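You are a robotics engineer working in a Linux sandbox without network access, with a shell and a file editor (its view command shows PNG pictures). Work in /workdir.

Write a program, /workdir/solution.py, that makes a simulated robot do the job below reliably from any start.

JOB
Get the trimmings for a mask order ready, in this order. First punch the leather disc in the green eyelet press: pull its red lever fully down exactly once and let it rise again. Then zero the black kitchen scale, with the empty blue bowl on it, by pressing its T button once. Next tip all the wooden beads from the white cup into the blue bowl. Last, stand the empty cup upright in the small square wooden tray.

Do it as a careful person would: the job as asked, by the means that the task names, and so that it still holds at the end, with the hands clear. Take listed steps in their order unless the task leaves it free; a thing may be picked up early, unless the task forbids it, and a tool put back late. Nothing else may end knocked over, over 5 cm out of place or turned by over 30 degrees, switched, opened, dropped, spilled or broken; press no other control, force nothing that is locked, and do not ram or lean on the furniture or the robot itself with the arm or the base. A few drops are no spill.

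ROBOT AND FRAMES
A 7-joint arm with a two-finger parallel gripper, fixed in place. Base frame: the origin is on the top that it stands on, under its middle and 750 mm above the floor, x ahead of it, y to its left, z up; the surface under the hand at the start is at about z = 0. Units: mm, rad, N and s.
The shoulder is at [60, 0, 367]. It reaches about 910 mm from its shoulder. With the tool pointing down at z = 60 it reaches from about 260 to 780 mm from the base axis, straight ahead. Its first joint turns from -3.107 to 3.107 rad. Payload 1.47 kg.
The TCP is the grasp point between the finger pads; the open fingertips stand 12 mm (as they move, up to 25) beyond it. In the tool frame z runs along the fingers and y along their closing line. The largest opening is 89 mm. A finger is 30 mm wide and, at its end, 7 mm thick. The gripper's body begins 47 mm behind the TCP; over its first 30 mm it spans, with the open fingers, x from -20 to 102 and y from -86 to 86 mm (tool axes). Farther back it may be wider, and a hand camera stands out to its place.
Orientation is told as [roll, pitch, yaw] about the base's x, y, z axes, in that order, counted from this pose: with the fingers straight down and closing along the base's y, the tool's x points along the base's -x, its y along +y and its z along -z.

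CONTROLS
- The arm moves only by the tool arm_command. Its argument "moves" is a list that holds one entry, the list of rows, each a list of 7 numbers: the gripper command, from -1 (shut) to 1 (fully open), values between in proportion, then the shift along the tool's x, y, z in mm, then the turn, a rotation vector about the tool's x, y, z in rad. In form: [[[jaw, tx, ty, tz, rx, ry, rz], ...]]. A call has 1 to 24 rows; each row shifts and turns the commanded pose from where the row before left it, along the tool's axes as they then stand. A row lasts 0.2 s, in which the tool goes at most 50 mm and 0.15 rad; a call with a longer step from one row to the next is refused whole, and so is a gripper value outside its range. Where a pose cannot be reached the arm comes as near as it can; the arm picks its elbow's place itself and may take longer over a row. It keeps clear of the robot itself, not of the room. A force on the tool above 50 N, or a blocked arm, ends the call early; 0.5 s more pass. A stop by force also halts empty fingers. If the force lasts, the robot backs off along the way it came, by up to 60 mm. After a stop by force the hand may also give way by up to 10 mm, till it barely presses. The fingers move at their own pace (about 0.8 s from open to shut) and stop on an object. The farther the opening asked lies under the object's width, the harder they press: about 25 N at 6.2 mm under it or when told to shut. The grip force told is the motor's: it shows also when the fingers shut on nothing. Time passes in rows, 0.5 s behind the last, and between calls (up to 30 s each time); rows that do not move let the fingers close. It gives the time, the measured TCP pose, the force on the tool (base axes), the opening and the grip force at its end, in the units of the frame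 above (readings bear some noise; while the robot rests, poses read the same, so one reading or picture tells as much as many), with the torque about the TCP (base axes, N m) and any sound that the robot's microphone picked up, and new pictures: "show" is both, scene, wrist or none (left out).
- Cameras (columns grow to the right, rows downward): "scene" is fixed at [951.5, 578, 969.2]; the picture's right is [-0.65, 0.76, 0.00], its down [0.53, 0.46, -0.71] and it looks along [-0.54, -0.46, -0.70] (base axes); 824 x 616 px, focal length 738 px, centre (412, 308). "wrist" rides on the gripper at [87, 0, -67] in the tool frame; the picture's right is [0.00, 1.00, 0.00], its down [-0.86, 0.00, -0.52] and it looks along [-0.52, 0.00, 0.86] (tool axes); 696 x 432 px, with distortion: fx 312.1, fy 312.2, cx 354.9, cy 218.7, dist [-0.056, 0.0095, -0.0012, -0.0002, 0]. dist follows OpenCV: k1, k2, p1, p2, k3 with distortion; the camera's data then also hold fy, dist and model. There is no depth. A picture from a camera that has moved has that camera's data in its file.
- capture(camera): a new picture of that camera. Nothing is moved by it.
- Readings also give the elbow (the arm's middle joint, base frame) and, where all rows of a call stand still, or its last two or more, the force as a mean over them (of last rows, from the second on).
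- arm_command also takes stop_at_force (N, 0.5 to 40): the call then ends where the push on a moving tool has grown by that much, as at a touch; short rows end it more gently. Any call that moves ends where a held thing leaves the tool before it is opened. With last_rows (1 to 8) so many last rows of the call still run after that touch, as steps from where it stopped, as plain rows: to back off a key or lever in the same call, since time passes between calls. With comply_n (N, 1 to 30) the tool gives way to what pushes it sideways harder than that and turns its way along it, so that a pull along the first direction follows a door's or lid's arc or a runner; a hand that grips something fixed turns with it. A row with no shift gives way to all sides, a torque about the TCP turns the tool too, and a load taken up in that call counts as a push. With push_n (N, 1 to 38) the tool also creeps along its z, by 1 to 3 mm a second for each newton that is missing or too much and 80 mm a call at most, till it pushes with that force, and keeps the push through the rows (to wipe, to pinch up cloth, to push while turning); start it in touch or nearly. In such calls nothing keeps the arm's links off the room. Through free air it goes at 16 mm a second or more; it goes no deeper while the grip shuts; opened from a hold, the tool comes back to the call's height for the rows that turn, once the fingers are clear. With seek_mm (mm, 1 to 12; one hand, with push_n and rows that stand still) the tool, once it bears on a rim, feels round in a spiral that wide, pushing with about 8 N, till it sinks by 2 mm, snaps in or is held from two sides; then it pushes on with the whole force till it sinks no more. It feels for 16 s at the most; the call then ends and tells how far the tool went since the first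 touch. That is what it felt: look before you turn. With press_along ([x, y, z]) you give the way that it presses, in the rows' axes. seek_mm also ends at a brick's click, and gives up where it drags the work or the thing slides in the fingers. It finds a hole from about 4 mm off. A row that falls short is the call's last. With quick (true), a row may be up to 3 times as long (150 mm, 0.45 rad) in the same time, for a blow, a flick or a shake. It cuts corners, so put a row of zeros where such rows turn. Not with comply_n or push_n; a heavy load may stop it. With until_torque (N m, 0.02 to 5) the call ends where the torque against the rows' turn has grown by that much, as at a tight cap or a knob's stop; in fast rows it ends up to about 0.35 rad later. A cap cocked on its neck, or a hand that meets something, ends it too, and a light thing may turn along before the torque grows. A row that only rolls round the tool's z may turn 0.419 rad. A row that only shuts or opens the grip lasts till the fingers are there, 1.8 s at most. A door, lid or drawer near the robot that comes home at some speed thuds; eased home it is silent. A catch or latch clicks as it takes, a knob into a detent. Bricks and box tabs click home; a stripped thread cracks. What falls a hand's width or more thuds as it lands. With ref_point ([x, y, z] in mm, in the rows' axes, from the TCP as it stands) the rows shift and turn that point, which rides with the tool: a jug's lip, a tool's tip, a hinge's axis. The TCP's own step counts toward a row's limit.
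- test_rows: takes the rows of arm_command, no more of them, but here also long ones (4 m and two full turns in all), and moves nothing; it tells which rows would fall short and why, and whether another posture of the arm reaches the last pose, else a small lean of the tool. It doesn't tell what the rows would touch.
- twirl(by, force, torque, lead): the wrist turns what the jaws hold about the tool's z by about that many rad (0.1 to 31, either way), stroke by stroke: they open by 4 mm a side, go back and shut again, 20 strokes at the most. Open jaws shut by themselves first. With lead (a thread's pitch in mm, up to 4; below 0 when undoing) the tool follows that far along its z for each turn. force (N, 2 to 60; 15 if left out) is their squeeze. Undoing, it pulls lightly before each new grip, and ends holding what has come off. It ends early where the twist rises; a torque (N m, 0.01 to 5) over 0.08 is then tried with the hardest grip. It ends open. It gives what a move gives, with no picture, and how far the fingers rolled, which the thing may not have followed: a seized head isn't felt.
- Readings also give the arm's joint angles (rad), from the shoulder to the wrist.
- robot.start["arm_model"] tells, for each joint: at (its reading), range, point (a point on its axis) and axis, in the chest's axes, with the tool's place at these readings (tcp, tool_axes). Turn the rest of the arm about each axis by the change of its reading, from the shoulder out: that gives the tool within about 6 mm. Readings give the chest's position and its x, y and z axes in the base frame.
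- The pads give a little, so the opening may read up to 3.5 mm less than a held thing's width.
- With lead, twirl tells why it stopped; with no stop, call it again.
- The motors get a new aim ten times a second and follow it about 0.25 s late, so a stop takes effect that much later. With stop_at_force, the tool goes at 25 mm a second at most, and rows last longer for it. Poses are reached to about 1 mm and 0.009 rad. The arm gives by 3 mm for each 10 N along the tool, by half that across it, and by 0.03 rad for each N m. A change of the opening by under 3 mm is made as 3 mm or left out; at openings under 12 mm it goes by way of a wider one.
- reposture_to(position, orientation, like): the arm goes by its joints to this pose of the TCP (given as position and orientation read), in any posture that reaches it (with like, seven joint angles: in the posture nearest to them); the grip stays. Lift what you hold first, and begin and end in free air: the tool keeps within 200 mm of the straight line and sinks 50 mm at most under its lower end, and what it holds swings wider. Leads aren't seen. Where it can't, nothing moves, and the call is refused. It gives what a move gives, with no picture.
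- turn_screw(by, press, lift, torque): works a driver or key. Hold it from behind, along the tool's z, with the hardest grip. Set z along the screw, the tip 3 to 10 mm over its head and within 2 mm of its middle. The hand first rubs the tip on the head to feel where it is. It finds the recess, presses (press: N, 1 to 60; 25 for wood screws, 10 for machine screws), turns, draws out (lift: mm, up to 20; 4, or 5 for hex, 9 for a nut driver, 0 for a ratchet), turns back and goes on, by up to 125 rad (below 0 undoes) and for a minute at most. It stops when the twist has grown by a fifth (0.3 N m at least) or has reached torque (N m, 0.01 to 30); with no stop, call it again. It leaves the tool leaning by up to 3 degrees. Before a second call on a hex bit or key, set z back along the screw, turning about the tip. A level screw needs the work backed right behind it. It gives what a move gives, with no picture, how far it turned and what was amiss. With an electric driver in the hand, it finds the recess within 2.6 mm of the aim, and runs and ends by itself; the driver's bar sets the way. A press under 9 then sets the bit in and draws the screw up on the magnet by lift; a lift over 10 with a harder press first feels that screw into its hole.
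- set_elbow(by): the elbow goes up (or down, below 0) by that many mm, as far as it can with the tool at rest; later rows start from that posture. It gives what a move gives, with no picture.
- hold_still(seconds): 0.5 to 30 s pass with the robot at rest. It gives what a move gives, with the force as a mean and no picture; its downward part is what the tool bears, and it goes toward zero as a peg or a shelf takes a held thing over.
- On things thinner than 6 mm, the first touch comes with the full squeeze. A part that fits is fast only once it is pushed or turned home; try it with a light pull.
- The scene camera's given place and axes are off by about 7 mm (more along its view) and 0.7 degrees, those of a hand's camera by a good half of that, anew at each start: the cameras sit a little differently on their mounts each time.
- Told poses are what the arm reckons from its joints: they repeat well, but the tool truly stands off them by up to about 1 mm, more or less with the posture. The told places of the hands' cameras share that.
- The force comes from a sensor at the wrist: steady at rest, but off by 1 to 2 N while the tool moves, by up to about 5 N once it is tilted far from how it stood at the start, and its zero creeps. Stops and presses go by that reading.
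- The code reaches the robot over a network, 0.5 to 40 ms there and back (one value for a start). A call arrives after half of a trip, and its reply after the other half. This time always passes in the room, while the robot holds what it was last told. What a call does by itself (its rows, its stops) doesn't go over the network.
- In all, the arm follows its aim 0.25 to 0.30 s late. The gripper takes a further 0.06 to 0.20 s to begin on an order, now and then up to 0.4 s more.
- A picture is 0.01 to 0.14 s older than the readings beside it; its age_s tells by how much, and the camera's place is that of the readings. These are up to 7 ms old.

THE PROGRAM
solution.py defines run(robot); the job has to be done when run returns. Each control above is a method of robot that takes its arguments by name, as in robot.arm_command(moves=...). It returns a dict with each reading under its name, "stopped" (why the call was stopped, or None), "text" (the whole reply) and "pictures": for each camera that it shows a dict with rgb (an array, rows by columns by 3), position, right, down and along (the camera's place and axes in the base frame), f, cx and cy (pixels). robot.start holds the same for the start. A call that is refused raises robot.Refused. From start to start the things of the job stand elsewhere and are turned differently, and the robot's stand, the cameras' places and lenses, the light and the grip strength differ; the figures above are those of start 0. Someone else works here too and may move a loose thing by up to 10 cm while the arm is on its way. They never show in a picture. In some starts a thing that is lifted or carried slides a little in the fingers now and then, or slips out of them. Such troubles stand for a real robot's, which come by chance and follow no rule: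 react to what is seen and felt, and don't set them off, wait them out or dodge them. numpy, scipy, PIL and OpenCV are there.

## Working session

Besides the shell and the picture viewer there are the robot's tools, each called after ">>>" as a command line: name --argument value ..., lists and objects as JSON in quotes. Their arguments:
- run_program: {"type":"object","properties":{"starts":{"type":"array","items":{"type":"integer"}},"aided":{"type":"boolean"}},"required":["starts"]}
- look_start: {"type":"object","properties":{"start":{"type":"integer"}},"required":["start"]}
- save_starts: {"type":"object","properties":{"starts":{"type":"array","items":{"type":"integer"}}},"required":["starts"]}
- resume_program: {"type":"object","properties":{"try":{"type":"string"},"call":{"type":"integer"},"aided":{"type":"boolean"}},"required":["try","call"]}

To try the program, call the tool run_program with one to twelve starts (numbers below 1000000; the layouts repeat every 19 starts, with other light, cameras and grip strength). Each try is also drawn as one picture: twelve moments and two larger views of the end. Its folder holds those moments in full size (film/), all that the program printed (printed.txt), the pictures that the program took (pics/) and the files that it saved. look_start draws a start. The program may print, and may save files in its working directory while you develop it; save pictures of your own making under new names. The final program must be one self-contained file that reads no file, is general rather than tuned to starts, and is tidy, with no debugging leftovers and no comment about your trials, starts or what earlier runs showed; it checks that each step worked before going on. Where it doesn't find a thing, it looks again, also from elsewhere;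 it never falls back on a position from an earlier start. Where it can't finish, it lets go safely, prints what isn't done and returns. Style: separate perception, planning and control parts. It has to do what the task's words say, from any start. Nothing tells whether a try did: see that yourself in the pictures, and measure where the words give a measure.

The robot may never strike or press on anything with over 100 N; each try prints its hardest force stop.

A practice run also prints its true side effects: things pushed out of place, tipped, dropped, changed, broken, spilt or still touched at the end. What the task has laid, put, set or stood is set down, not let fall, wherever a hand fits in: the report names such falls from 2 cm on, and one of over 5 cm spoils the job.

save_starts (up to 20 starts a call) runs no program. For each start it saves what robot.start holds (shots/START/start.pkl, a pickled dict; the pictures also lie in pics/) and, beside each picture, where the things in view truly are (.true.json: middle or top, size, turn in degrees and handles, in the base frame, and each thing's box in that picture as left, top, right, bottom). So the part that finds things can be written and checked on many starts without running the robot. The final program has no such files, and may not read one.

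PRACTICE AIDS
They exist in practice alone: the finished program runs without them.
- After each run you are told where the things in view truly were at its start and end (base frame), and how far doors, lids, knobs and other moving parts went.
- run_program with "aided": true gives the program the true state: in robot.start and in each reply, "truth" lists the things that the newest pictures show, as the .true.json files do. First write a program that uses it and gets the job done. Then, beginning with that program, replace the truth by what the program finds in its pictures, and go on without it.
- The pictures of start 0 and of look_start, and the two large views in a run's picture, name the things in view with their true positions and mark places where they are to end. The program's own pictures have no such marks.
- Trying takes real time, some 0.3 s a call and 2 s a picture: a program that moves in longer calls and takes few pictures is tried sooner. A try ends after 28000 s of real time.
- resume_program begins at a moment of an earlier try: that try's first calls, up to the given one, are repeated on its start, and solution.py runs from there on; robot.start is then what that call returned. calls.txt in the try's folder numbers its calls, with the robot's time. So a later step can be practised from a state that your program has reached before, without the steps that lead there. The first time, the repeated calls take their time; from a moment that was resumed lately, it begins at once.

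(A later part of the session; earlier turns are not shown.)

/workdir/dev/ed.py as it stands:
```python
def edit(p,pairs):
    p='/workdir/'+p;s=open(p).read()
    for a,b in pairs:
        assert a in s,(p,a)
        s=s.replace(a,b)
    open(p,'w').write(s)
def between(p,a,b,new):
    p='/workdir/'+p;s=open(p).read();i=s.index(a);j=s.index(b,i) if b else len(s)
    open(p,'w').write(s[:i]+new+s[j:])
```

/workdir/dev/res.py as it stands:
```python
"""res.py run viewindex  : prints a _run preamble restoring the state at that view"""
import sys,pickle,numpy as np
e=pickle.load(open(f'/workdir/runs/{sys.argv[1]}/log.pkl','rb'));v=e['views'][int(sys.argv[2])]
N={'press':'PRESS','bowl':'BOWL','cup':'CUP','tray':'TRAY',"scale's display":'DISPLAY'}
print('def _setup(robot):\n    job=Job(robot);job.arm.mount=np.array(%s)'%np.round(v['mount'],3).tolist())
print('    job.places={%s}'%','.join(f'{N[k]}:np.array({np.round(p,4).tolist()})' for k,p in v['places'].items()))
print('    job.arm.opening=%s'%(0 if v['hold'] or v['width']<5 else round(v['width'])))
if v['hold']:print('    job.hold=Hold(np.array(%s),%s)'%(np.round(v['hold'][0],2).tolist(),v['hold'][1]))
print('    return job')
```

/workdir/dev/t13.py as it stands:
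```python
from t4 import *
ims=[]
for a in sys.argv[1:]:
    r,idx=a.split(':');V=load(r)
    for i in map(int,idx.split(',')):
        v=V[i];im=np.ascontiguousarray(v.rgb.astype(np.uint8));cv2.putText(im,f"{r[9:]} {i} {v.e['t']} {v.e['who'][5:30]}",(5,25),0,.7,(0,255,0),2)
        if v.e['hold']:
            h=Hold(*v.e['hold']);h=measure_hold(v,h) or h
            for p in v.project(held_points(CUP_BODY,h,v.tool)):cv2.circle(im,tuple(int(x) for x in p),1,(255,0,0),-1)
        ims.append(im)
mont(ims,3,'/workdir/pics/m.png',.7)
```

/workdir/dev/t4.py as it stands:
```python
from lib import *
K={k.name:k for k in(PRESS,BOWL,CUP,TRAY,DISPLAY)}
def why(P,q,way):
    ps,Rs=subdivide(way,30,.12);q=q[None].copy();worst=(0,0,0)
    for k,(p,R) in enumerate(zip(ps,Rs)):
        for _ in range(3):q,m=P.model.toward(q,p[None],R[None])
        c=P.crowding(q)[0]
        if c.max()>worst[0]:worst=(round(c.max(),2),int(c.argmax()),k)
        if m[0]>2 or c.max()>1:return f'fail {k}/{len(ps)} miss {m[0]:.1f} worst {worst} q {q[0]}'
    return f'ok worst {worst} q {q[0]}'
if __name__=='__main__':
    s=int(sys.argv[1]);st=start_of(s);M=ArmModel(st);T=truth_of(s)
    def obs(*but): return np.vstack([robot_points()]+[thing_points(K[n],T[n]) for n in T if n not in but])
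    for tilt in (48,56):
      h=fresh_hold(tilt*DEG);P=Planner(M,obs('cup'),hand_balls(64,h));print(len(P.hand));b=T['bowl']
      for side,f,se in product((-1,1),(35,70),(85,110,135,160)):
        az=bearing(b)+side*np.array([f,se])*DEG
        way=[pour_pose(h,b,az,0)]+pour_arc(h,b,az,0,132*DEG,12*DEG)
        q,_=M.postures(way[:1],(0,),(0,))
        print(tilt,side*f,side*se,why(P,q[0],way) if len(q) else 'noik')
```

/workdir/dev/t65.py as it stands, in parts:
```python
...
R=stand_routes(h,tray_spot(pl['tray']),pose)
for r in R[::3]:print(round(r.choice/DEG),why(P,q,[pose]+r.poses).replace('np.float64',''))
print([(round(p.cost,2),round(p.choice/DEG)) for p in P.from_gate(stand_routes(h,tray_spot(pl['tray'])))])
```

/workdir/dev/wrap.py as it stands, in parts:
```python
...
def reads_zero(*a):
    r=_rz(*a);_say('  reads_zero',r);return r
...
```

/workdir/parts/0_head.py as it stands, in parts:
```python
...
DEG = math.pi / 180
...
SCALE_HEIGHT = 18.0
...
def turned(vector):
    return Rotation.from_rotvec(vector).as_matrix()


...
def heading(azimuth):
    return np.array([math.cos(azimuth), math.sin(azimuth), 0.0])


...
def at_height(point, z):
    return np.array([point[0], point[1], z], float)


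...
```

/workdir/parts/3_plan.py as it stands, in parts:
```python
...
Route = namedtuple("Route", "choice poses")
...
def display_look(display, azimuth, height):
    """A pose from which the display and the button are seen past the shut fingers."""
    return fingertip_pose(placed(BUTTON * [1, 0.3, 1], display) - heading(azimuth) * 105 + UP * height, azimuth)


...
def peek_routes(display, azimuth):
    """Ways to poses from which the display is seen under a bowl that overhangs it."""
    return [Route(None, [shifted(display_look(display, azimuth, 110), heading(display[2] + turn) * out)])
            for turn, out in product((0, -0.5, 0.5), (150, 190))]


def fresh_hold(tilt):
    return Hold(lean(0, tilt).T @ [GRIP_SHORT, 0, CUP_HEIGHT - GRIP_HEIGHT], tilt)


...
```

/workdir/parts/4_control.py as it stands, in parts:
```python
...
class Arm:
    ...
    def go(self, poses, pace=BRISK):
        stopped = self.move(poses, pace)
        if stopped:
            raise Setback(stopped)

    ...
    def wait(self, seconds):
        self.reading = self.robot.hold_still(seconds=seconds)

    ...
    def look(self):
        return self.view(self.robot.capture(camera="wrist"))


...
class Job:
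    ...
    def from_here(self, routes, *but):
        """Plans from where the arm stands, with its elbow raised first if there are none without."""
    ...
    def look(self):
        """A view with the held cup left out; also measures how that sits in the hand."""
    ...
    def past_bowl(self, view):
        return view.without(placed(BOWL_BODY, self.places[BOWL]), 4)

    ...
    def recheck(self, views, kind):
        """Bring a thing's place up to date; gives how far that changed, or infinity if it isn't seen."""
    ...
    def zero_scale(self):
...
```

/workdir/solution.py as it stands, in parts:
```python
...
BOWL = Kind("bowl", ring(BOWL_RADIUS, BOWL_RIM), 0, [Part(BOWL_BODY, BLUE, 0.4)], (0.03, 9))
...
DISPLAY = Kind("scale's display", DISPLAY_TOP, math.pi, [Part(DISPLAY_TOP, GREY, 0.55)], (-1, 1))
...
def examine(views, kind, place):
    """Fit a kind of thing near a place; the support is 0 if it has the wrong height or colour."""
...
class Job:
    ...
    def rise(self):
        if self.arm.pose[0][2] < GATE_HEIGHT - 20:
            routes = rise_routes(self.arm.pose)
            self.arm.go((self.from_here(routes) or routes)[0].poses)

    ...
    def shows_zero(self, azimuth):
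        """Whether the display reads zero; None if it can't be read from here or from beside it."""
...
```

View /workdir/pics/m.png

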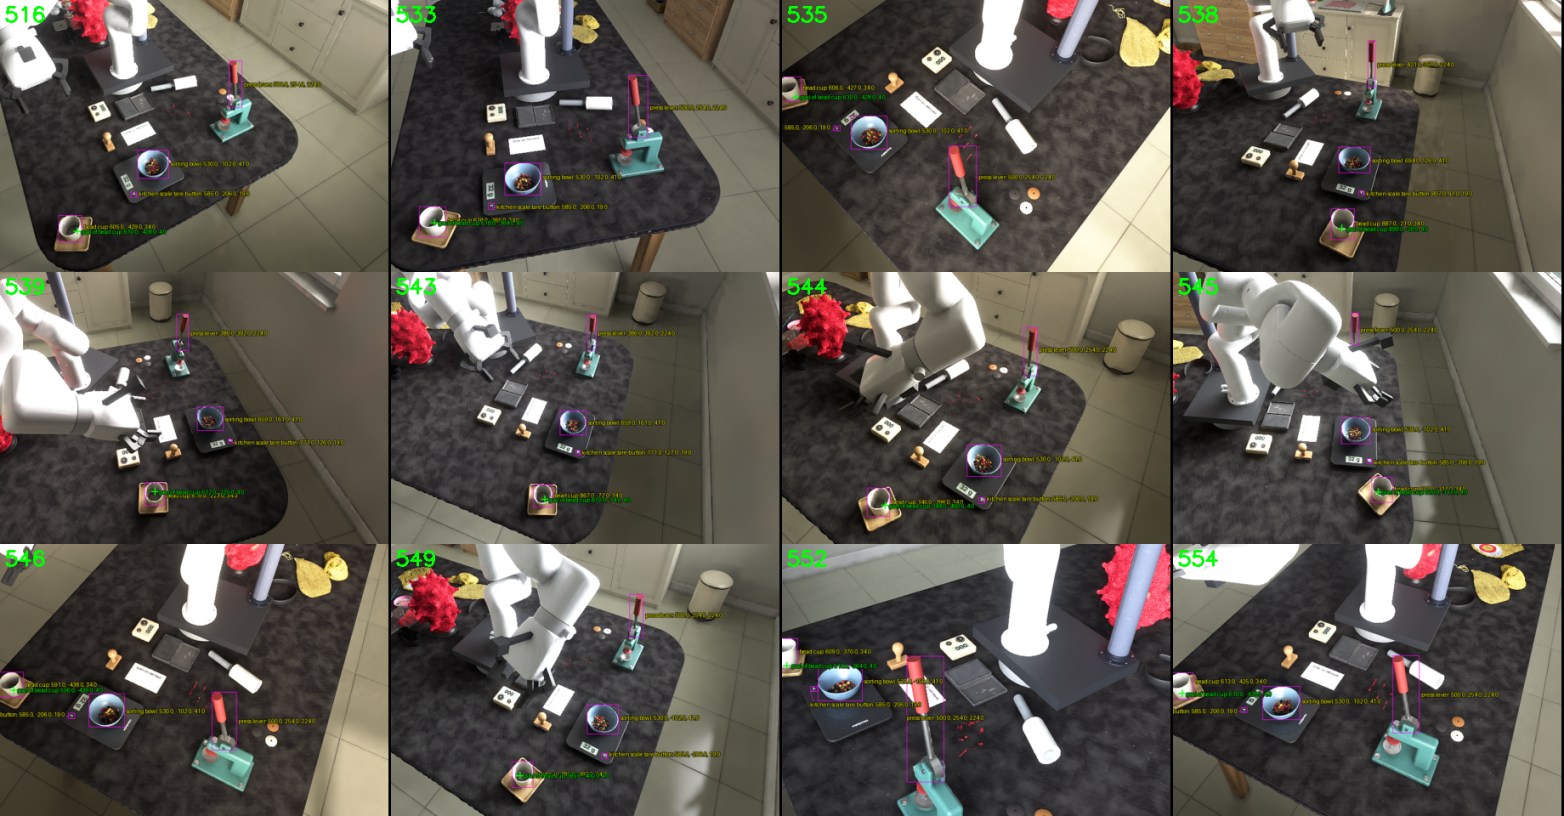

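```bash
cd /workdir && sed 's/np.float64//g' runs/037_start554/events.txt | grep -B1 '  hold' | grep -v '^--' | cut -c1-60 | paste - - ; sed 's/np.float64//g' runs/037_start538/events.txt | grep -B2 -A2 ELBOW | cut -c1-200;  sed 's/np.float64//g' runs/037_start552/events.txt | grep -E 'view|note bowl|reads' | sed -n 9,24p | cut -c1-90; python3 dev/t13.py 037_start554:15,20,22 037_start552:11,12,13
```

```text
  view 15 look<close_on_cup<take_cup<pour<with_cup<tip_beads	  hold (array([ 1.8 , -1.99, 28.19]), (56.0))
  view 16 look<look<check_grip<approach_bowl<pour<with_cup<t	  hold (array([ 2.04, -1.97, 28.38]), (56.0))
  view 17 look<look<check_grip<approach_bowl<pour<with_cup<t	  hold (array([ 1.85, -2.19, 28.14]), (56.0))
  view 18 look<look<tip<aim_at_bowl<approach_bowl<pour<with_	  hold (array([ 2.76, -2.12, 28.5 ]), (56.0))
  view 19 look<look<tip<aim_at_bowl<approach_bowl<pour<with_	  hold (array([ 3.24, -1.94, 28.46]), (56.0))
  view 20 look<look<tip<empty_cup<pour<with_cup<tip_beads	  hold (array([ 3.41, -2.17, 28.93]), (56.0))
  view 21 look<look<tip<empty_cup<pour<with_cup<tip_beads	  hold (array([ 7.81, -2.89, 33.55]), (56.0))
  view 22 look<look<tip<empty_cup<pour<with_cup<tip_beads	  hold (array([10.61, -1.79, 38.36]), (56.0))
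  view 35 look<close_on_cup<take_cup<stand<with_cup<stand_cu	  hold (array([ 0.8 , -0.43, 29.16]), (73.0))
  view 36 look<look<carry_to<stand<with_cup<stand_cup	  hold (array([ 0.83, -2.4 , 28.31]), (73.0))
  view 37 look<look<stand<with_cup<stand_cup	  hold (array([ 1.66, -2.82, 33.24]), (73.0))
  view 38 look<look<set_down<stand<with_cup<stand_cup	  hold (array([ 0.99, -2.78, 33.33]), (73.0))
  view 39 look<look<set_down<stand<with_cup<stand_cup	  hold (array([ 1.04, -2.55, 33.68]), (73.0))
  view 40 look<look<set_down<stand<with_cup<stand_cup	  hold (array([ 1.11, -2.65, 33.59]), (73.0))
  note tray [897.98 -23.9    0.64]
  plan from_here<from_here<rise<let_go 0 of 3 None
  ELBOW [-0.02  1.14  0.16  1.17  0.75 -0.2  -0.83] -> [-0.03  1.13  0.1   1.24  0.39 -0.21 -0.44] None
  plan from_here<from_here<rise<let_go 3 of 3 ((2.3), (0.0), None, array([ 0.47, -0.22, -0.51,  2.23, -0.41,  0.14,  0.32]))
  move go<rise<let_go t 193.2 p [639.2 -15.6 500. ] q [ 0.22 -0.21 -0.26  2.25 -0.19  0.12  0.14] F [-0.1, 0.4, -0.3] w 88.8   
  view 7 look<look<approach_lever<pull_lever
  view 8 look<look<pull_lever
  view 9 look<look<sight_button<approach_button<zero_scale
  note bowl [ 530.99 -103.91   -0.  ]
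  view 10 look<look<sight_button<approach_button<zero_scale
  note bowl [ 530.4  -104.64    0.  ]
  view 11 look<look<button_is_clear<approach_button<zero_scale
  note bowl [ 530.61 -103.52    0.  ]
  view 12 look<look<shows_zero<zero_scale
  note bowl [ 525.81 -158.19   -0.  ]
  reads_zero None
  view 13 look<look<shows_zero<zero_scale
  view 14 look<look<close_on_cup<take_cup<pour<with_cup<tip_beads
  view 15 look<look<close_on_cup<take_cup<pour<with_cup<tip_beads
  view 16 look<close_on_cup<take_cup<pour<with_cup<tip_beads
  view 17 look<look<check_grip<approach_bowl<pour<with_cup<tip_beads
```

View /workdir/pics/m.png

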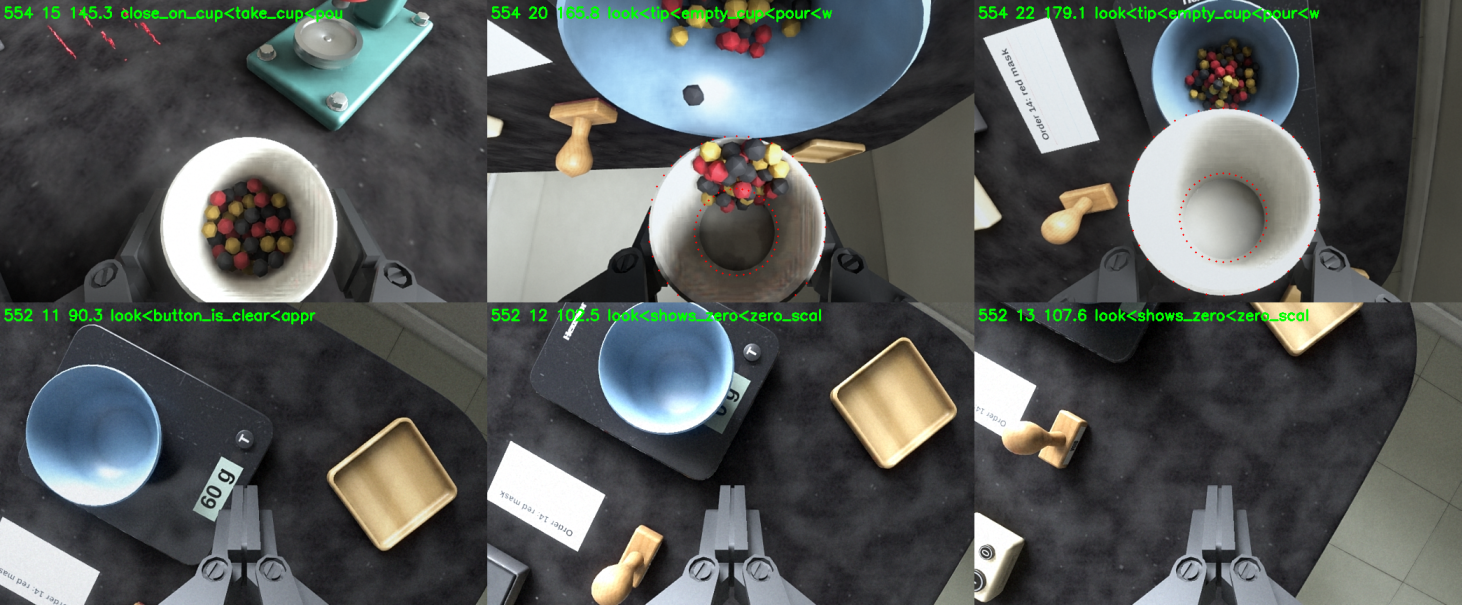

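```bash
cd /workdir && cat > dev/t66.py <<'EOF'
import glob,re,numpy as np
rows=[]
for f in sorted(glob.glob('/workdir/runs/0[123]*/events.txt')):
    n=f.split('/')[3]
    if n[:3] not in('016','020','023','024','025','026','030','031','035','037'):continue
    L=open(f).read().replace('np.float64','').split('\n');cur=[];who=''
    def flush(end):
        if len(cur)>2:rows.append((n,np.array([c[0] for c in cur]),end,[c[1] for c in cur]))
        cur.clear()
    for l in L:
        if l.startswith('  view'):who=l
        if l.startswith('  hold ('):
            if 'close_on_cup' in who:flush('')
            cur.append(([float(x) for x in re.findall(r'-?\d+\.\d*',l)[:3]],who))
        if l.startswith('SETBACK') and ('left the tool' in l or 'slipped' in l) and n[:3]!='031':flush('OUT')
    flush('')
out=[]
for n,H,end,W in rows:
    d=H[:,[0,2]]-H[0,[0,2]];m=np.linalg.norm(d,axis=1)
    k=[i for i,w in enumerate(W) if 'empty_cup' in w]
    out.append((m[-1],n,d[-1].round(0),m[k[-1]].round(0) if k else None,end))
for o in sorted(out,key=lambda o:-o[0]):
    if o[0]>6 or o[4]:print(round(o[0],1),*o[1:])
print(len(out))
EOF
python3 dev/t66.py
```

```text
18.7 016_start26 [ -0. -19.] None 
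15.9 030_start506 [10. 13.] 9.0 
14.7 037_start552 [ 9. 11.] 12.0 
13.8 026_start403 [ 7. 12.] 1.0 
13.5 037_start554 [ 9. 10.] 13.0 OUT
13.3 035_start518 [ 9. 10.] 11.0 
13.0 020_start204 [ 3. 13.] 14.0 
12.8 037_start544 [ 8. 10.] 1.0 
12.6 031_start513 [9. 9.] 13.0 
12.5 030_start508 [ 5. 12.] 1.0 
11.7 035_start532 [9. 8.] 6.0 
11.7 035_start530 [11.  5.] 9.0 
11.3 025_start403 [ 5. 10.] 11.0 OUT
10.7 035_start516 [9. 6.] None 
10.0 020_start210 [8. 6.] 8.0 
9.9 035_start513 [6. 8.] 1.0 
9.8 020_start200 [8. 6.] 10.0 
9.6 031_start511 [8. 6.] None 
7.5 020_start202 [3. 7.] 3.0 
7.3 024_start344 [3. 7.] 4.0 
6.8 037_start533 [4. 5.] 7.0 
6.3 035_start515 [5. 4.] 2.0 
5.2 025_start401 [-5.  2.] 5.0 OUT
1.3 035_start516 [-0.  1.] 1.0 OUT
108
```

```bash
cd /workdir && python3 - <<'EOF'
import sys;sys.path.insert(0,'dev')
from ed import *
between('parts/3_plan.py',"def peek_routes(","def fresh_hold(",'''def peek_routes(display, azimuth):
    """Ways to poses from which the display is seen aslant, under a bowl that overhangs it."""
    routes, middle = [], at_height(display, SCALE_HEIGHT)
    for swing, slant in product((0, -0.6, 0.6), (45 * DEG, 35 * DEG)):
        position, axes = display_look(display, azimuth + swing, 110)
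        turn = turned(heading(display[2] + math.pi / 2) * slant)
        routes.append(Route(None, [(middle + turn @ (position - middle), turn @ axes)]))
    return routes


''')
EOF
grep -n '102.5\|99.5\|^5[0-9] ' runs/037_start552/calls.txt | head; grep 'press_button' runs/037_start552/events.txt | tail -1 | cut -c1-80;  grep 'plan from_gate<approach_button' runs/037_start552/events.txt | cut -c1-120; grep -n ' 97.2' runs/030_start505/calls.txt; sed -n 1,200p runs/037_start552/calls.txt | grep -E ' (98|99|10[0-3])\.'
```

```text
50:50 86.8 s arm_command
51:51 87.5 s arm_command
52:52 87.5 s capture
53:53 88.7 s arm_command
54:54 88.7 s capture
55:55 90.3 s arm_command
56:56 90.3 s capture
57:57 92.1 s arm_command
58:58 96.1 s arm_command
59:59 99.0 s arm_command
  move go<press_button<zero_scale t 99.0 p [ 456.1 -255.7  139.4] q [-0.59  0.3 
  plan from_gate<approach_button<zero_scale 33 of 45 (np.float64(0.35), np.float64(28.428944141035696), array([-0.58, -0
53:53 97.2 s arm_command
59 99.0 s arm_command
60 102.5 s hold_still
61 102.5 s capture
```

```bash
cd /workdir && cat parts/*.py dev/wrap.py > solution.py; python3 dev/res.py 037_start552 12 >> solution.py; cat >> solution.py <<'EOF'
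def _run(robot):
    job=_setup(robot)
    print(job.shows_zero(28.43*DEG));job.rise()
    print('\n'.join(l.replace('np.float64','')[:170] for l in _EV))
EOF
python3 -c "import solution"
```

```text
(no output)
```

>>> resume_program --try "037_start552" --call 59 --aided true

```text
start 552: the program ran to its end; ended at 111 s after 6 calls; force stops 0; side effects: none; picture: runs/038_start552/film.png
truly, at the start (base frame, mm): press lever middle [500.0, 254.0, 224.0], turned to -0.0 degrees (shut 0.0, open 65.0); kitchen scale tare button middle [585.0, -206.0, 19.0], slid to -0.0 (shut 0.0, open 2.0); bead cup middle [376.0, 144.0, 30.0], turned 159.0 degrees; sorting bowl middle [530.0, -102.0, 41.0], turned 0.0 degrees; wooden tray top [618.0, -364.0, 4.0], turned -114.0 degrees
truly, at the end (base frame, mm): press lever middle [500.0, 254.0, 224.0], turned to -0.0 degrees (shut 0.0, open 65.0); kitchen scale tare button middle [585.0, -206.0, 19.0], slid to -0.0 (shut 0.0, open 2.0); bead cup middle [376.0, 144.0, 30.0], turned 159.0 degrees; sorting bowl middle [525.0, -156.0, 41.0], turned 1.0 degrees; wooden tray top [618.0, -364.0, 4.0], turned -114.0 degrees
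truly, parts that move: press lever turns from 0 (shut) to 65 (open) degrees: -0 at the start, -0 to 65 on the way, -0 at the end; kitchen scale tare button slides from 0 (shut) to 2 (open) mm: -0 at the start, -0 to 1.5 on the way, -0 at the end; press ram slides from 0 (shut) to 24 (open) mm: -0 at the start, -0 to 23.5 on the way, -0 at the end; roll of sticky tape turns from 0 (shut) to 360 (open) degrees: 0 at the start, 0 to 0 on the way, 0 at the end; zero key slides from 0 (shut) to 2 (open) mm: -0 at the start, -0 to -0 on the way, -0 at the end; count key slides from 0 (shut) to 2 (open) mm: -0 at the start, -0 to -0 on the way, -0 at the end
True
  view 0 look<look<shows_zero
  note bowl [ 525.95 -158.13   -0.  ]
  reads_zero None
  plan from_here<from_here<shows_zero 4 of 6 ((0.08), (0.0), None, array([-0.71,  0.45, -0.21,  2.13,  1.04,  1.  , -1.42]))
  move go<shows_zero t 104.8 p [ 444.3 -280.4  140.2] q [-0.7   0.45 -0.21  2.13  1.03  0.99 -1.41] F [-0.1, 0.6, -0.3] w 0.0   
  view 1 look<look<shows_zero
  reads_zero True
  plan from_here<from_here<rise 3 of 3 ((0.13), (0.0), None, array([-0.69,  0.  , -0.29,  1.69,  0.71,  1.61, -0.75]))
  move go<rise t 110.8 p [ 444.6 -279.8  499.7] q [-0.68  0.   -0.29  1.69  0.7   1.6  -0.74] F [0.1, 0.7, -0.3] w 0.0
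```

```bash
cd /workdir && python3 - <<'EOF'
import sys;sys.path.insert(0,'dev')
from ed import *
between('parts/4_control.py',"    def shows_zero(self, azimuth):","    def zero_scale(self):",'''    def read_display(self):
        view = self.look()
        self.recheck([view], BOWL)
        view = self.past_bowl(view)
        sighting = examine([view], DISPLAY, self.places[DISPLAY])
        return reads_zero(view, sighting.place) if sighting.support > 0.6 else None

    def shows_zero(self, azimuth):
        """Whether the settled display reads zero; None if it can be read neither from here nor aslant."""
        self.arm.wait(3)
        zero = self.read_display()
        peeks = self.from_here(peek_routes(self.places[DISPLAY], azimuth)) if zero is None else []
        if peeks:
            self.arm.go(peeks[0].poses)
            zero = self.read_display()
        return zero

''')
EOF
cat parts/*.py dev/wrap.py > solution.py; python3 dev/res.py 030_start505 12 >> solution.py; cat >> solution.py <<'EOF'
def _run(robot):
    job=_setup(robot)
    print(job.shows_zero(10.17*DEG));job.rise()
    print('\n'.join(l.replace('np.float64','')[:120] for l in _EV))
EOF
python3 -c "import solution"
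```

```text
(no output)
```

>>> resume_program --try "030_start505" --call 53 --aided true

```text
start 505: the program ran to its end; ended at 106 s after 5 calls; force stops 0; side effects: none; picture: runs/039_start505/film.png
truly, at the start (base frame, mm): press lever middle [386.0, 392.0, 224.0], turned to -0.0 degrees (shut 0.0, open 65.0); kitchen scale tare button middle [771.0, 127.0, 19.0], slid to -0.0 (shut 0.0, open 2.0); bead cup middle [585.0, 308.0, 30.0], turned 153.0 degrees; sorting bowl middle [659.0, 161.0, 41.0], turned 45.0 degrees; wooden tray top [870.0, -74.0, 4.0], turned -27.0 degrees
truly, at the end (base frame, mm): press lever middle [386.0, 392.0, 224.0], turned to -0.0 degrees (shut 0.0, open 65.0); kitchen scale tare button middle [771.0, 127.0, 19.0], slid to -0.0 (shut 0.0, open 2.0); bead cup middle [585.0, 308.0, 30.0], turned 153.0 degrees; sorting bowl middle [690.0, 114.0, 41.0], turned 45.0 degrees; wooden tray top [870.0, -74.0, 4.0], turned -27.0 degrees
truly, parts that move: press lever turns from 0 (shut) to 65 (open) degrees: -0 at the start, -0 to 65 on the way, -0 at the end; kitchen scale tare button slides from 0 (shut) to 2 (open) mm: -0 at the start, -0 to 1.5 on the way, -0 at the end; press ram slides from 0 (shut) to 24 (open) mm: -0 at the start, -0 to 23.5 on the way, -0 at the end; roll of sticky tape turns from 0 (shut) to 360 (open) degrees: 0 at the start, 0 to 0 on the way, 0 at the end; zero key slides from 0 (shut) to 2 (open) mm: -0 at the start, -0 to -0 on the way, -0 at the end; count key slides from 0 (shut) to 2 (open) mm: -0 at the start, -0 to -0 on the way, -0 at the end
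None
  view 0 look<look<read_display<shows_zero
  note bowl [689.47 114.41  -0.  ]
  plan from_here<from_here<shows_zero 5 of 6 ((0.16), (0.0), None, array([ 0.1 ,  0.8 , -0.08,  1.3 ,  0.33,  1.05,  0.3
  move go<shows_zero t 103.1 p [719.5  72.2 189.4] q [ 0.09  0.8  -0.07  1.3   0.32  1.05  0.35] F [0.4, 0.8, 0.7] w 0.0
  view 1 look<look<read_display<shows_zero
  note bowl [690.54 114.65   0.  ]
  reads_zero None
  plan from_here<from_here<rise 3 of 3 ((0.09), (0.0), None, array([ 0.07,  0.43, -0.09,  0.99,  0.27,  1.71,  0.5 ]))
  move go<rise t 106.4 p [638.5  62.7 499.4] q [ 0.06  0.45 -0.08  0.97  0.26  1.71  0.5 ] F [0.2, 0.5, 1.0] w 0.0
```

```bash
cd /workdir; ls; wc -l parts/*; cat dev/build.sh; cat parts/0_head.py parts/1_see.py
```

```text
dev
parts
parts_v1
parts_v26
pics
runs
shots
solution.py
start0
summ.py
  148 parts/0_head.py
  337 parts/1_see.py
  148 parts/2_see.py
  491 parts/3_plan.py
  591 parts/4_control.py
 1715 total
#!/bin/bash
cd /workdir; if [ "$1" = final ]; then cat parts/*.py > solution.py; else cat parts/*.py dev/wrap.py > solution.py; fi; python3 -c "import solution" && echo built
"""Get the trimmings for a mask order ready.

Pull the eyelet press's lever, zero the scale, tip the beads into the bowl and stand
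the cup in the tray. Lengths are in mm, angles in rad; a pose is (position, axes).
"""
import copy
import math
from collections import namedtuple
from dataclasses import dataclass
from itertools import product

import cv2
import numpy as np
from scipy.optimize import least_squares
from scipy.spatial import cKDTree
from scipy.spatial.transform import Rotation

# ======================================================================================
# Geometry, and the sizes of things
# ======================================================================================

DEG = math.pi / 180
UP = np.array([0.0, 0.0, 1.0])
TOOL_AT_ZERO = np.diag([-1.0, 1.0, -1.0])
SHOULDER = np.array([60.0, 0.0, 367.0])
FULL_OPENING = 89.0
SHUT_FINGERTIP = np.array([-15.5, 0.0, 25.0])   # its lowest edge when the tool leans
CAMERA, CAMERA_RADIUS = np.array([90.0, 0.0, -84.0]), 24.0      # a ball round its housing

# The press: origin under the lever's pivot, x the way the lever is pulled.
PIVOT_HEIGHT = 165.0
LEVER_UP, LEVER_DOWN = 15 * DEG, 80 * DEG       # from the vertical
HANDLE_SPAN, HANDLE_RADIUS = (121.0, 216.0), 11.7
LEVER_BAR = (-12, 12), (-12, 12), (0, 223)      # boxes are spans of x, y and z
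PRESS_PLATE = (-97, 68), (-48, 48), (0, 14)
PRESS_FRAME = [((-80, -40), (-18, 18), (14, 145)), ((-80, 48), (-18, 18), (105, 145)),
               ((12, 48), (-18, 18), (14, 105)), ((-26, 26), (-18, 18), (140, 191))]

# The scale: origin in the middle of its display, x away from the bowl.
SCALE_HEIGHT = 18.0
SCALE_BODY = (-198, 22), (-85, 85), (0, SCALE_HEIGHT)
SCALE_PAN = (-190, -20), (-75, 75)              # where the bowl's middle may be
PAN_MIDDLE = np.array([-104.0, 0.0, 0.0])
BUTTON = np.array([0.0, 55.5, 21.0])

BOWL_RADIUS, BOWL_RIM, BOWL_FLARE = 55.0, 64.0, 15 * DEG
CUP_RADIUS, CUP_FOOT_RADIUS, CUP_HEIGHT = 33.0, 26.0, 60.0
LYING_TIP, LYING_HEIGHT = 83.3 * DEG, 29.3      # of the cup on its side: its axis, and its middle
TRAY_SIDE, TRAY_FLOOR, TRAY_RIM = 105.0, 4.0, 12.0
TRAY_MIDDLE = (-20, 20), (-20, 20)              # where the cup's foot is clear of the rim

# How the cup sits in the hand: its rim's middle in the tool frame, and the tool's tilt
# at which it is upright.
Hold = namedtuple("Hold", "rim tilt")


class Setback(Exception):
    """A step did not go as it should."""


def turned(vector):
    return Rotation.from_rotvec(vector).as_matrix()


def turn_between(axes, other):
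    """Rotation vector from one set of axes to another, told in the first."""
    return Rotation.from_matrix(axes.T @ other).as_rotvec()


def heading(azimuth):
    return np.array([math.cos(azimuth), math.sin(azimuth), 0.0])


def bearing(point):
    """Azimuth of a point as seen from the shoulder."""
    return math.atan2(point[1] - SHOULDER[1], point[0] - SHOULDER[0])


def wrapped(angle):
    return (angle + math.pi) % (2 * math.pi) - math.pi


def apart(a, b):
    """Level distance of two points."""
    return math.hypot(a[0] - b[0], a[1] - b[1])


def at_height(point, z):
    return np.array([point[0], point[1], z], float)


def lean(azimuth, tilt):
    """Tool axes with the fingers `tilt` off straight down toward `azimuth`, camera on top."""
    return turned(UP * azimuth) @ turned([0, -tilt, 0]) @ np.diag([1.0, -1.0, -1.0])


def shifted(pose, by):
    return pose[0] + by, pose[1]


def placed(points, place):
    """Points of a thing in the base frame; place is (x, y, yaw)."""
    c, s = math.cos(place[2]), math.sin(place[2])
    return np.asarray(points) @ np.array([[c, s, 0], [-s, c, 0], [0, 0, 1]]) + at_height(place, 0)


def subdivide(poses, shift, turn):
    """Positions and axes along straight moves through the poses, in steps no longer than given."""
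    points, axes = [np.array([poses[0][0]])], [np.array([poses[0][1]])]
    for (p0, r0), (p1, r1) in zip(poses, poses[1:]):
        vector = turn_between(r0, r1)
        count = max(1, math.ceil(max(np.linalg.norm(p1 - p0) / shift, np.linalg.norm(vector) / turn)))
        share = np.arange(1, count + 1)[:, None] / count
        points.append(p0 + share * (p1 - p0))
        axes.append(r0 @ turned(share * vector))
    return np.concatenate(points), np.concatenate(axes)


def ring(radius, z, count=40):
    angles = np.arange(count) * 2 * math.pi / count
    return np.column_stack([radius * np.cos(angles), radius * np.sin(angles), np.full(count, z)])


def slab(length, width, z, corner, middle=0.0):
    """Outline of a rectangle with rounded corners, counter-clockwise."""
    arcs = []
    for k, (sx, sy) in enumerate([(1, 1), (-1, 1), (-1, -1), (1, -1)]):
        centre = np.array([middle + sx * (length / 2 - corner), sy * (width / 2 - corner), z])
        arcs += [centre + corner * heading((k + part) * math.pi / 2) for part in (0, 1 / 3, 2 / 3, 1)]
    return np.array(arcs)


def block(xs, ys, zs, step=None):
    """Corners of a box or, with a step, points that fill it."""
    spans = [np.linspace(a, b, math.ceil((b - a) / step) + 1 if step else 2) for a, b in (xs, ys, zs)]
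    return np.stack(np.meshgrid(*spans), -1).reshape(-1, 3)


def on_lever(points, angle=LEVER_UP):
    """Points told along the lever (z from the pivot outward) in the press's frame."""
    return np.asarray(points) @ turned([0, angle, 0]).T + UP * PIVOT_HEIGHT


def on_its_side(points):
    """Points of the cup when it lies with its mouth toward x."""
    return (points - UP * CUP_HEIGHT / 2) @ turned([0, LYING_TIP, 0]).T + UP * LYING_HEIGHT


# ======================================================================================
# Perception
# ======================================================================================

WORK_AREA = ((100.0, 1020.0), (-600.0, 600.0))
OUTLINE_SAMPLES = 60

# A part is a convex body, the mix of red, green and blue in which it stands out, the share
# of its outline that has to be in view, and the convex bodies that may hide it.
Part = namedtuple("Part", "vertices mix needed screens", defaults=[0.6, ()])
Sighting = namedtuple("Sighting", "place support")


@dataclass(eq=False)
class Kind:
    """What a thing looks like."""
    name: str
    top: np.ndarray     # its top outline
    period: float       # the turn after which that repeats; 0 if it is round
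    parts: list
    tint: tuple         # the range of (mix - grey) / grey for the colour of its first part
    leeway: float = 8   # how far its height may seem off
    guesses: int = 1    # at how many evenly spread turns the top outline looks much the same


GREY, WHITE = (1 / 3, 1 / 3, 1 / 3), (0, 0, 1)
RED, TEAL, BLUE, WOOD = (2, -2, 0), (-1, 2, 0), (-1, 0, 2), (2, 0, -1)
PLATE_TOP, TRAY_TOP = slab(162, 95, 13.5, 5, middle=-14.5), slab(TRAY_SIDE, TRAY_SIDE, TRAY_RIM, 11)
DISPLAY_TOP = slab(25, 61, SCALE_HEIGHT + 0.5, 0.5)
HANDLE = Part(on_lever(np.vstack([ring(HANDLE_RADIUS, z, 16) for z in HANDLE_SPAN])), RED)
CUP_BODY = np.vstack([ring(CUP_RADIUS, CUP_HEIGHT), ring(CUP_FOOT_RADIUS, 0)])
BOWL_BODY = np.vstack([ring(BOWL_RADIUS, BOWL_RIM), ring(48, 42), ring(24, SCALE_HEIGHT)])

PLATE = Part(np.vstack([PLATE_TOP, PLATE_TOP * [1, 1, 0.2]]), TEAL, 0.5,
             [block(*solid) for solid in PRESS_FRAME] + [on_lever(block(*LEVER_BAR))])

PRESS = Kind("press", PLATE_TOP, 2 * math.pi, [PLATE, HANDLE], (0, 9), leeway=15, guesses=2)
BOWL = Kind("bowl", ring(BOWL_RADIUS, BOWL_RIM), 0, [Part(BOWL_BODY, BLUE, 0.4)], (0.03, 9))
CUP = Kind("cup", ring(CUP_RADIUS, CUP_HEIGHT), 0, [Part(CUP_BODY, WHITE)], (-1, 1))
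LYING_CUP = Kind("cup", slab(CUP_HEIGHT, CUP_RADIUS + CUP_FOOT_RADIUS, LYING_HEIGHT, 3), math.pi / 2,
                 [Part(on_its_side(CUP_BODY), WHITE)], CUP.tint, guesses=4)
TRAY = Kind("tray", TRAY_TOP, math.pi / 2,
            [Part(np.vstack([TRAY_TOP, slab(97, 97, 0, 9)]), WOOD)], (0.12, 9))
DISPLAY = Kind("scale's display", DISPLAY_TOP, math.pi, [Part(DISPLAY_TOP, GREY, 0.55)], (-1, 1))


def hand_bodies(opening):
    """Convex bodies, in the tool frame, of what the hand's camera sees of the hand."""
    bodies = [block((-25, 25), (-55, 55), (-60, -47))]
    inner, tip = opening / 2, 25 - 13 * (opening / FULL_OPENING) ** 2
    for side in (1, -1):
        knuckle = block((-15, 15), (inner, inner + 20), (tip - 55, tip - 40))
        bodies.append(block((-16, 16), (inner, inner + 11), (tip - 45, tip)) * [1, side, 1])
        bodies.append(np.vstack([knuckle, block((-12, 12), (25, 50 + 0.8 * inner), (-65, -58))]) * [1, side, 1])
    return bodies


class View:
    """One picture of the hand's camera, with the pose that the tool had."""

    def __init__(self, picture, tool, opening):
        self.rgb = np.asarray(picture["rgb"], np.float32)
        self.tool, self.opening = tool, opening
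        left, _, right = np.linalg.svd(np.array([picture[k] for k in ("right", "down", "along")], float))
        self.told = np.array(picture["position"], float), left @ right
        self.origin, self.axes = self.told
        self.focal = np.array([picture["f"], picture.get("fy", picture["f"])], float)
        self.centre = np.array([picture["cx"], picture["cy"]], float)
        self.distortion = np.array(picture.get("dist", np.zeros(5)), float)
        self.channels = {}
        self.clear = np.ones(self.rgb.shape[:2], np.uint8)
        for body in hand_bodies(opening):
            self.clear &= 1 - self.cover(body @ tool[1].T + tool[0], 11)

    def correct(self, mount):
        """Apply the mount's error: a shift in mm and a turn in mrad, in the camera's axes."""
        self.origin = self.told[0] + mount[:3] @ self.told[1]
        self.axes = turned(mount[3:] * 1e-3) @ self.told[1]

    def project(self, points):
        local = (np.asarray(points, float) - self.origin) @ self.axes.T
        depth = np.maximum(local[..., 2], 1e-3)
        x, y = np.clip(local[..., 0] / depth, -2, 2), np.clip(local[..., 1] / depth, -2, 2)
        k1, k2, p1, p2, k3 = self.distortion
        r2 = x * x + y * y
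        gain = 1 + r2 * (k1 + r2 * (k2 + r2 * k3))
        bent = [x * gain + 2 * p1 * x * y + p2 * (r2 + 2 * x * x), y * gain + p1 * (r2 + 2 * y * y) + 2 * p2 * x * y]
        return np.stack(bent, -1) * self.focal + self.centre

    def on_level(self, pixels, z):
        """Where the rays through the pixels meet the height z."""
        bent = ((pixels - self.centre) / self.focal).reshape(-1, 1, 2)
        flat = cv2.undistortPoints(bent, np.eye(3), self.distortion).reshape(-1, 2)
        rays = np.column_stack([flat, np.ones(len(flat))]) @ self.axes
        return self.origin + rays * ((z - self.origin[2]) / rays[:, 2:])

    def cover(self, body, margin):
        """Mask of the pixels that a convex body covers."""
        mask = np.zeros(self.clear.shape, np.uint8)
        hull = cv2.convexHull(np.round(self.project(body)).astype(np.int32))
        cv2.fillConvexPoly(mask, hull, 1)
        cv2.polylines(mask, [hull], True, 1, 2 * margin + 1)
        return mask

    def without(self, body, margin):
        """This view with what a body covers left out."""
        view = copy.copy(self)
        view.clear = self.clear & (1 - self.cover(body, margin))
        return view

    def whole(self):
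        """This view with nothing left out, for what lies before the fingers."""
        view = copy.copy(self)
        view.clear = np.ones_like(self.clear)
        return view

    def channel(self, mix):
        if mix not in self.channels:
            mixed = np.maximum(self.rgb @ np.array(mix, np.float32), 0)
            self.channels[mix] = cv2.GaussianBlur(mixed, (0, 0), 0.6)
        return self.channels[mix]

    @staticmethod
    def sample(image, pixels, how=cv2.INTER_LINEAR):
        grid = np.atleast_2d(pixels[..., 0]).astype(np.float32), np.atleast_2d(pixels[..., 1]).astype(np.float32)
        return cv2.remap(image, *grid, how).reshape(pixels.shape[:-1] + image.shape[2:])

    def shows(self, pixels):
        inside = np.all((pixels > 2) & (pixels < np.array(self.clear.shape[::-1]) - 3), -1)
        return inside & (self.sample(self.clear, pixels, cv2.INTER_NEAREST) > 0)

    def from_above(self, mix, grid):
        """The picture laid on a grid of points, and where it shows them."""
        pixels = self.project(grid)
        return self.sample(self.channel(mix), pixels), self.shows(pixels)


def level_grid(area, z, step):
    xs, ys = np.meshgrid(np.arange(*area[0], step), np.arange(*area[1], step))
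    return np.stack([xs, ys, np.full(xs.shape, float(z))], -1)


def around(point, radius):
    return (point[0] - radius, point[0] + radius), (point[1] - radius, point[1] + radius)


def band_pass(image, coarse):
    return cv2.GaussianBlur(image, (0, 0), 1) - cv2.GaussianBlur(image, (0, 0), coarse)


def contrast(inside, outside):
    return (inside - outside) / (inside + outside + 20)


# ---- The camera's mount, from the table's pattern as several views show it ----

def table_pattern(view, grid):
    """Band-passed top view of the table, and where nothing else is in it."""
    light, shown = view.from_above(GREY, grid)
    pattern = band_pass(np.log(light + 8), 7)
    steep = np.linalg.norm(grid[..., :2] - view.origin[:2], axis=-1) < 1.3 * view.origin[2]
    return pattern, shown & steep & (np.abs(pattern) < 0.45)


def pattern_shifts(first, second, reach, half=18):
    """Rows of (column, row, column shift, row shift) for patches found in both patterns."""
    usable = cv2.erode((first[1] & second[1]).astype(np.uint8), np.ones((2 * half + 1,) * 2, np.uint8))
    wide, found = half + reach, []
    for row, col in product(*(range(wide, size - wide, 20) for size in usable.shape)):
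        if not usable[row, col]:
            continue
        match = cv2.matchTemplate(second[0][row - wide:row + wide + 1, col - wide:col + wide + 1],
                                  first[0][row - half:row + half + 1, col - half:col + half + 1],
                                  cv2.TM_CCOEFF_NORMED)
        _, peak, _, (x, y) = cv2.minMaxLoc(match)
        if peak < 0.7 or not (0 < x < 2 * reach and 0 < y < 2 * reach):
            continue
        before, after = match[[y, y - 1], [x - 1, x]], match[[y, y + 1], [x + 1, x]]
        sharpness = 2 * peak - before - after
        if sharpness.min() > 0.01:
            found.append([col, row, *(np.array([x, y]) - reach + (after - before) / (2 * sharpness))])
    return np.array(found).reshape(-1, 4)


def fit_mount(views, mount, reaches):
    """The mount error with which the views agree best on the table."""
    step = 1.5
    grid = level_grid(WORK_AREA, 0, step)
    for reach in reaches:
        for view in views:
            view.correct(mount)
        patterns, pairs = [table_pattern(view, grid) for view in views], []
        for i, j in product(range(len(views)), repeat=2):
            shifts = pattern_shifts(patterns[i], patterns[j], reach) if i < j else ()
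            if len(shifts):
                here = grid[shifts[:, 1].astype(int), shifts[:, 0].astype(int)]
                there = here + np.pad(shifts[:, 2:] * step, ((0, 0), (0, 1)))
                pairs.append((views[i], views[i].project(here), views[j], views[j].project(there)))

        def misfit(error):
            for view in views:
                view.correct(error)
            gaps = [(a.on_level(u, 0) - b.on_level(v, 0))[:, :2].ravel() for a, u, b, v in pairs]
            return np.concatenate(gaps + [error / [3, 3, 3, 5, 5, 5]])

        for scale in (3.0, 0.8):
            mount = least_squares(misfit, mount, loss="cauchy", f_scale=scale).x
    for view in views:
        view.correct(mount)
    return mount


# ---- Finding things by their outlines ----

def along_outline(corners, count):
    """Even samples of a convex polygon: the corners beside each, its share between them, its normal."""
    edges = np.roll(corners, -1, 0) - corners
    lengths = np.linalg.norm(edges, axis=1) + 1e-9
    ends = np.cumsum(lengths)
    way = (np.arange(count) + 0.5) / count * ends[-1]
    k = np.searchsorted(ends, way)
    normals = edges[k][:, ::-1] * [1, -1] / lengths[k, None]
    normals *= np.sign(np.sum(normals * (corners[k] - corners.mean(0)), 1))[:, None]
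    return k, (k + 1) % len(corners), (1 - (ends[k] - way) / lengths[k])[:, None], normals


def outline_votes(view, kind, area, step, keep):
    """The places at which most of the kind's top outline is brighter inside than outside."""
    grid = level_grid(area, kind.top[0, 2], step)
    light, shown = view.from_above(kind.parts[0].mix, grid)
    a, b, share, normals = along_outline(kind.top[:, :2], 32)
    points = kind.top[a, :2] * (1 - share) + kind.top[b, :2] * share
    pad = math.ceil(np.linalg.norm(points, axis=1).max() / step) + 4
    padded = np.pad(np.where(shown, light, np.nan), pad, constant_values=np.nan)
    rows, cols = light.shape
    best, best_yaw = np.zeros(light.shape), np.zeros(light.shape)
    for yaw in np.arange(0, kind.period or 1e-3, 6 * DEG):
        axes = turned(UP * yaw)[:2, :2]
        votes = np.zeros(light.shape, np.float32)
        for point, normal in zip(points @ axes.T / step + pad, normals @ axes.T):
            (x0, y0), (x1, y1) = np.round([point - 1.4 * normal, point + 1.6 * normal]).astype(int)
            edge = contrast(padded[y0:y0 + rows, x0:x0 + cols], padded[y1:y1 + rows, x1:x1 + cols])
            votes += np.where(np.isnan(edge), 0.06, np.clip(edge, 0, 0.3))
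        best_yaw[votes > best] = yaw
        best = np.maximum(best, votes)
    places = []
    for _ in range(keep):
        row, col = np.unravel_index(best.argmax(), best.shape)
        if best[row, col] < 0.3 * 0.3 * len(points):
            break
        places.append(np.array([*grid[row, col, :2], best_yaw[row, col]]))
        cv2.circle(best, (int(col), int(row)), int(20 / step), 0, -1)
    return places


def seek_edges(view, part, to_base, reach):
    """Silhouette points of a part that the view shows, with the edges found within reach of them."""
    pixels = view.project(to_base(part.vertices))
    hull = cv2.convexHull(pixels.astype(np.float32), returnPoints=False)[:, 0]
    a, b, share, normals = along_outline(pixels[hull], OUTLINE_SAMPLES)
    points = part.vertices[hull[a]] * (1 - share) + part.vertices[hull[b]] * share
    expected = view.project(to_base(points))
    offsets = np.arange(-reach - 1.5, reach + 1.6, 0.25)
    lines = expected[:, None] + offsets[:, None] * normals[:, None]
    shown = view.shows(lines[:, [0, len(offsets) // 2, -1]]).all(1)
    for body in part.screens:
        shown &= view.sample(view.cover(to_base(body), 3), expected, cv2.INTER_NEAREST) == 0
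    light = view.sample(view.channel(part.mix), lines)
    inside, outside, offsets = light[:, :-12], light[:, 12:], offsets[6:-6]
    pick = ((inside - outside) / np.sqrt(inside + outside + 20) * (1 - 0.3 * (offsets / reach) ** 2)).argmax(1)
    strong = contrast(inside, outside)[np.arange(len(pick)), pick] > 0.08
    good = shown & strong & (np.abs(offsets[pick]) < reach)
    return points[good], (expected + offsets[pick, None] * normals)[good], normals[good], shown.sum()


def fit_parts(views, parts, mover, values, stiffness=0.01, reaches=(9, 5, 3)):
    """Fit the values from which mover(points, values) puts the parts into the base frame.

    The stiffness holds them to those given. Also gives, for each part, the share of its
    outline that edges bear out.
    """
    start = np.array(values, float)
    for reach in reaches:
        found = [(k, view, *seek_edges(view, part, lambda p: mover(p, values), reach))
                 for view, (k, part) in product(views, enumerate(parts))]

        def gaps(trial):
            return [np.sum((view.project(mover(points, trial)) - edges) * normals, 1)
                    for _, view, points, edges, normals, _ in found]

        values = least_squares(lambda trial: np.concatenate(gaps(trial) + [(trial - start) * stiffness]),
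                               values, loss="cauchy", x_scale="jac", max_nfev=12).x
    borne, shown = np.zeros(len(parts)), np.zeros(len(parts))
    for (k, view, *_, count), gap in zip(found, gaps(values)):
        size = np.ptp(view.project(mover(parts[k].vertices, values)), axis=0).min()
        borne[k] += np.sum(np.abs(gap) < 1.2 + 0.006 * size)
        shown[k] += count
    return values, borne / np.maximum(shown, [part.needed * OUTLINE_SAMPLES for part in parts])


def tint(views, kind, place):
    """How much the colour just inside the kind's top outline leans toward its mix."""
    middle = kind.top.mean(0)
    points = placed(np.vstack([middle + (kind.top - middle) * share for share in (0.7, 0.85)]), place)
    values = []
    for view in views:
        pixels = view.project(points)
        colours = view.sample(view.rgb, pixels)[view.shows(pixels)]
        values += list(colours @ kind.parts[0].mix / (colours.mean(1) + 1) - 1)
    return np.percentile(values, 65) if values else -9


def examine(views, kind, place):
    """Fit a kind of thing near a place; the support is 0 if it has the wrong height or colour."""
    values, support = fit_parts(views, kind.parts, lambda points, v: placed(points, v) + UP * v[3],
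                                np.r_[place, 0], stiffness=np.array([0.01, 0.01, 0.01 if kind.period else 1000, 0.4]))
    place = values[:3]
    fitting = abs(values[3]) < kind.leeway and kind.tint[0] < tint(views, kind, place) < kind.tint[1]
    return Sighting(place, support.min() * fitting)


def search(views, kind, area=WORK_AREA, step=3.0, least=0.6):
    """The place (x, y, yaw) of the best match for a kind of thing, or None."""
    tried, best = [], Sighting(None, least)
    for view in views:
        for place in outline_votes(view, kind, area, step, keep=4):
            for turn in np.arange(kind.guesses) * 2 * math.pi / kind.guesses:
                middle = kind.top.mean(0)
                guess = np.array([*(placed(middle, place) - placed(middle, [0, 0, place[2] + turn]))[:2],
                                  place[2] + turn])
                if any(apart(guess, other) < 5 and abs(wrapped(guess[2] - other[2])) < 0.1 for other in tried):
                    continue
                tried.append(guess)
                best = max(best, examine(views, kind, guess), key=lambda sighting: sighting.support)
    return best.place
```

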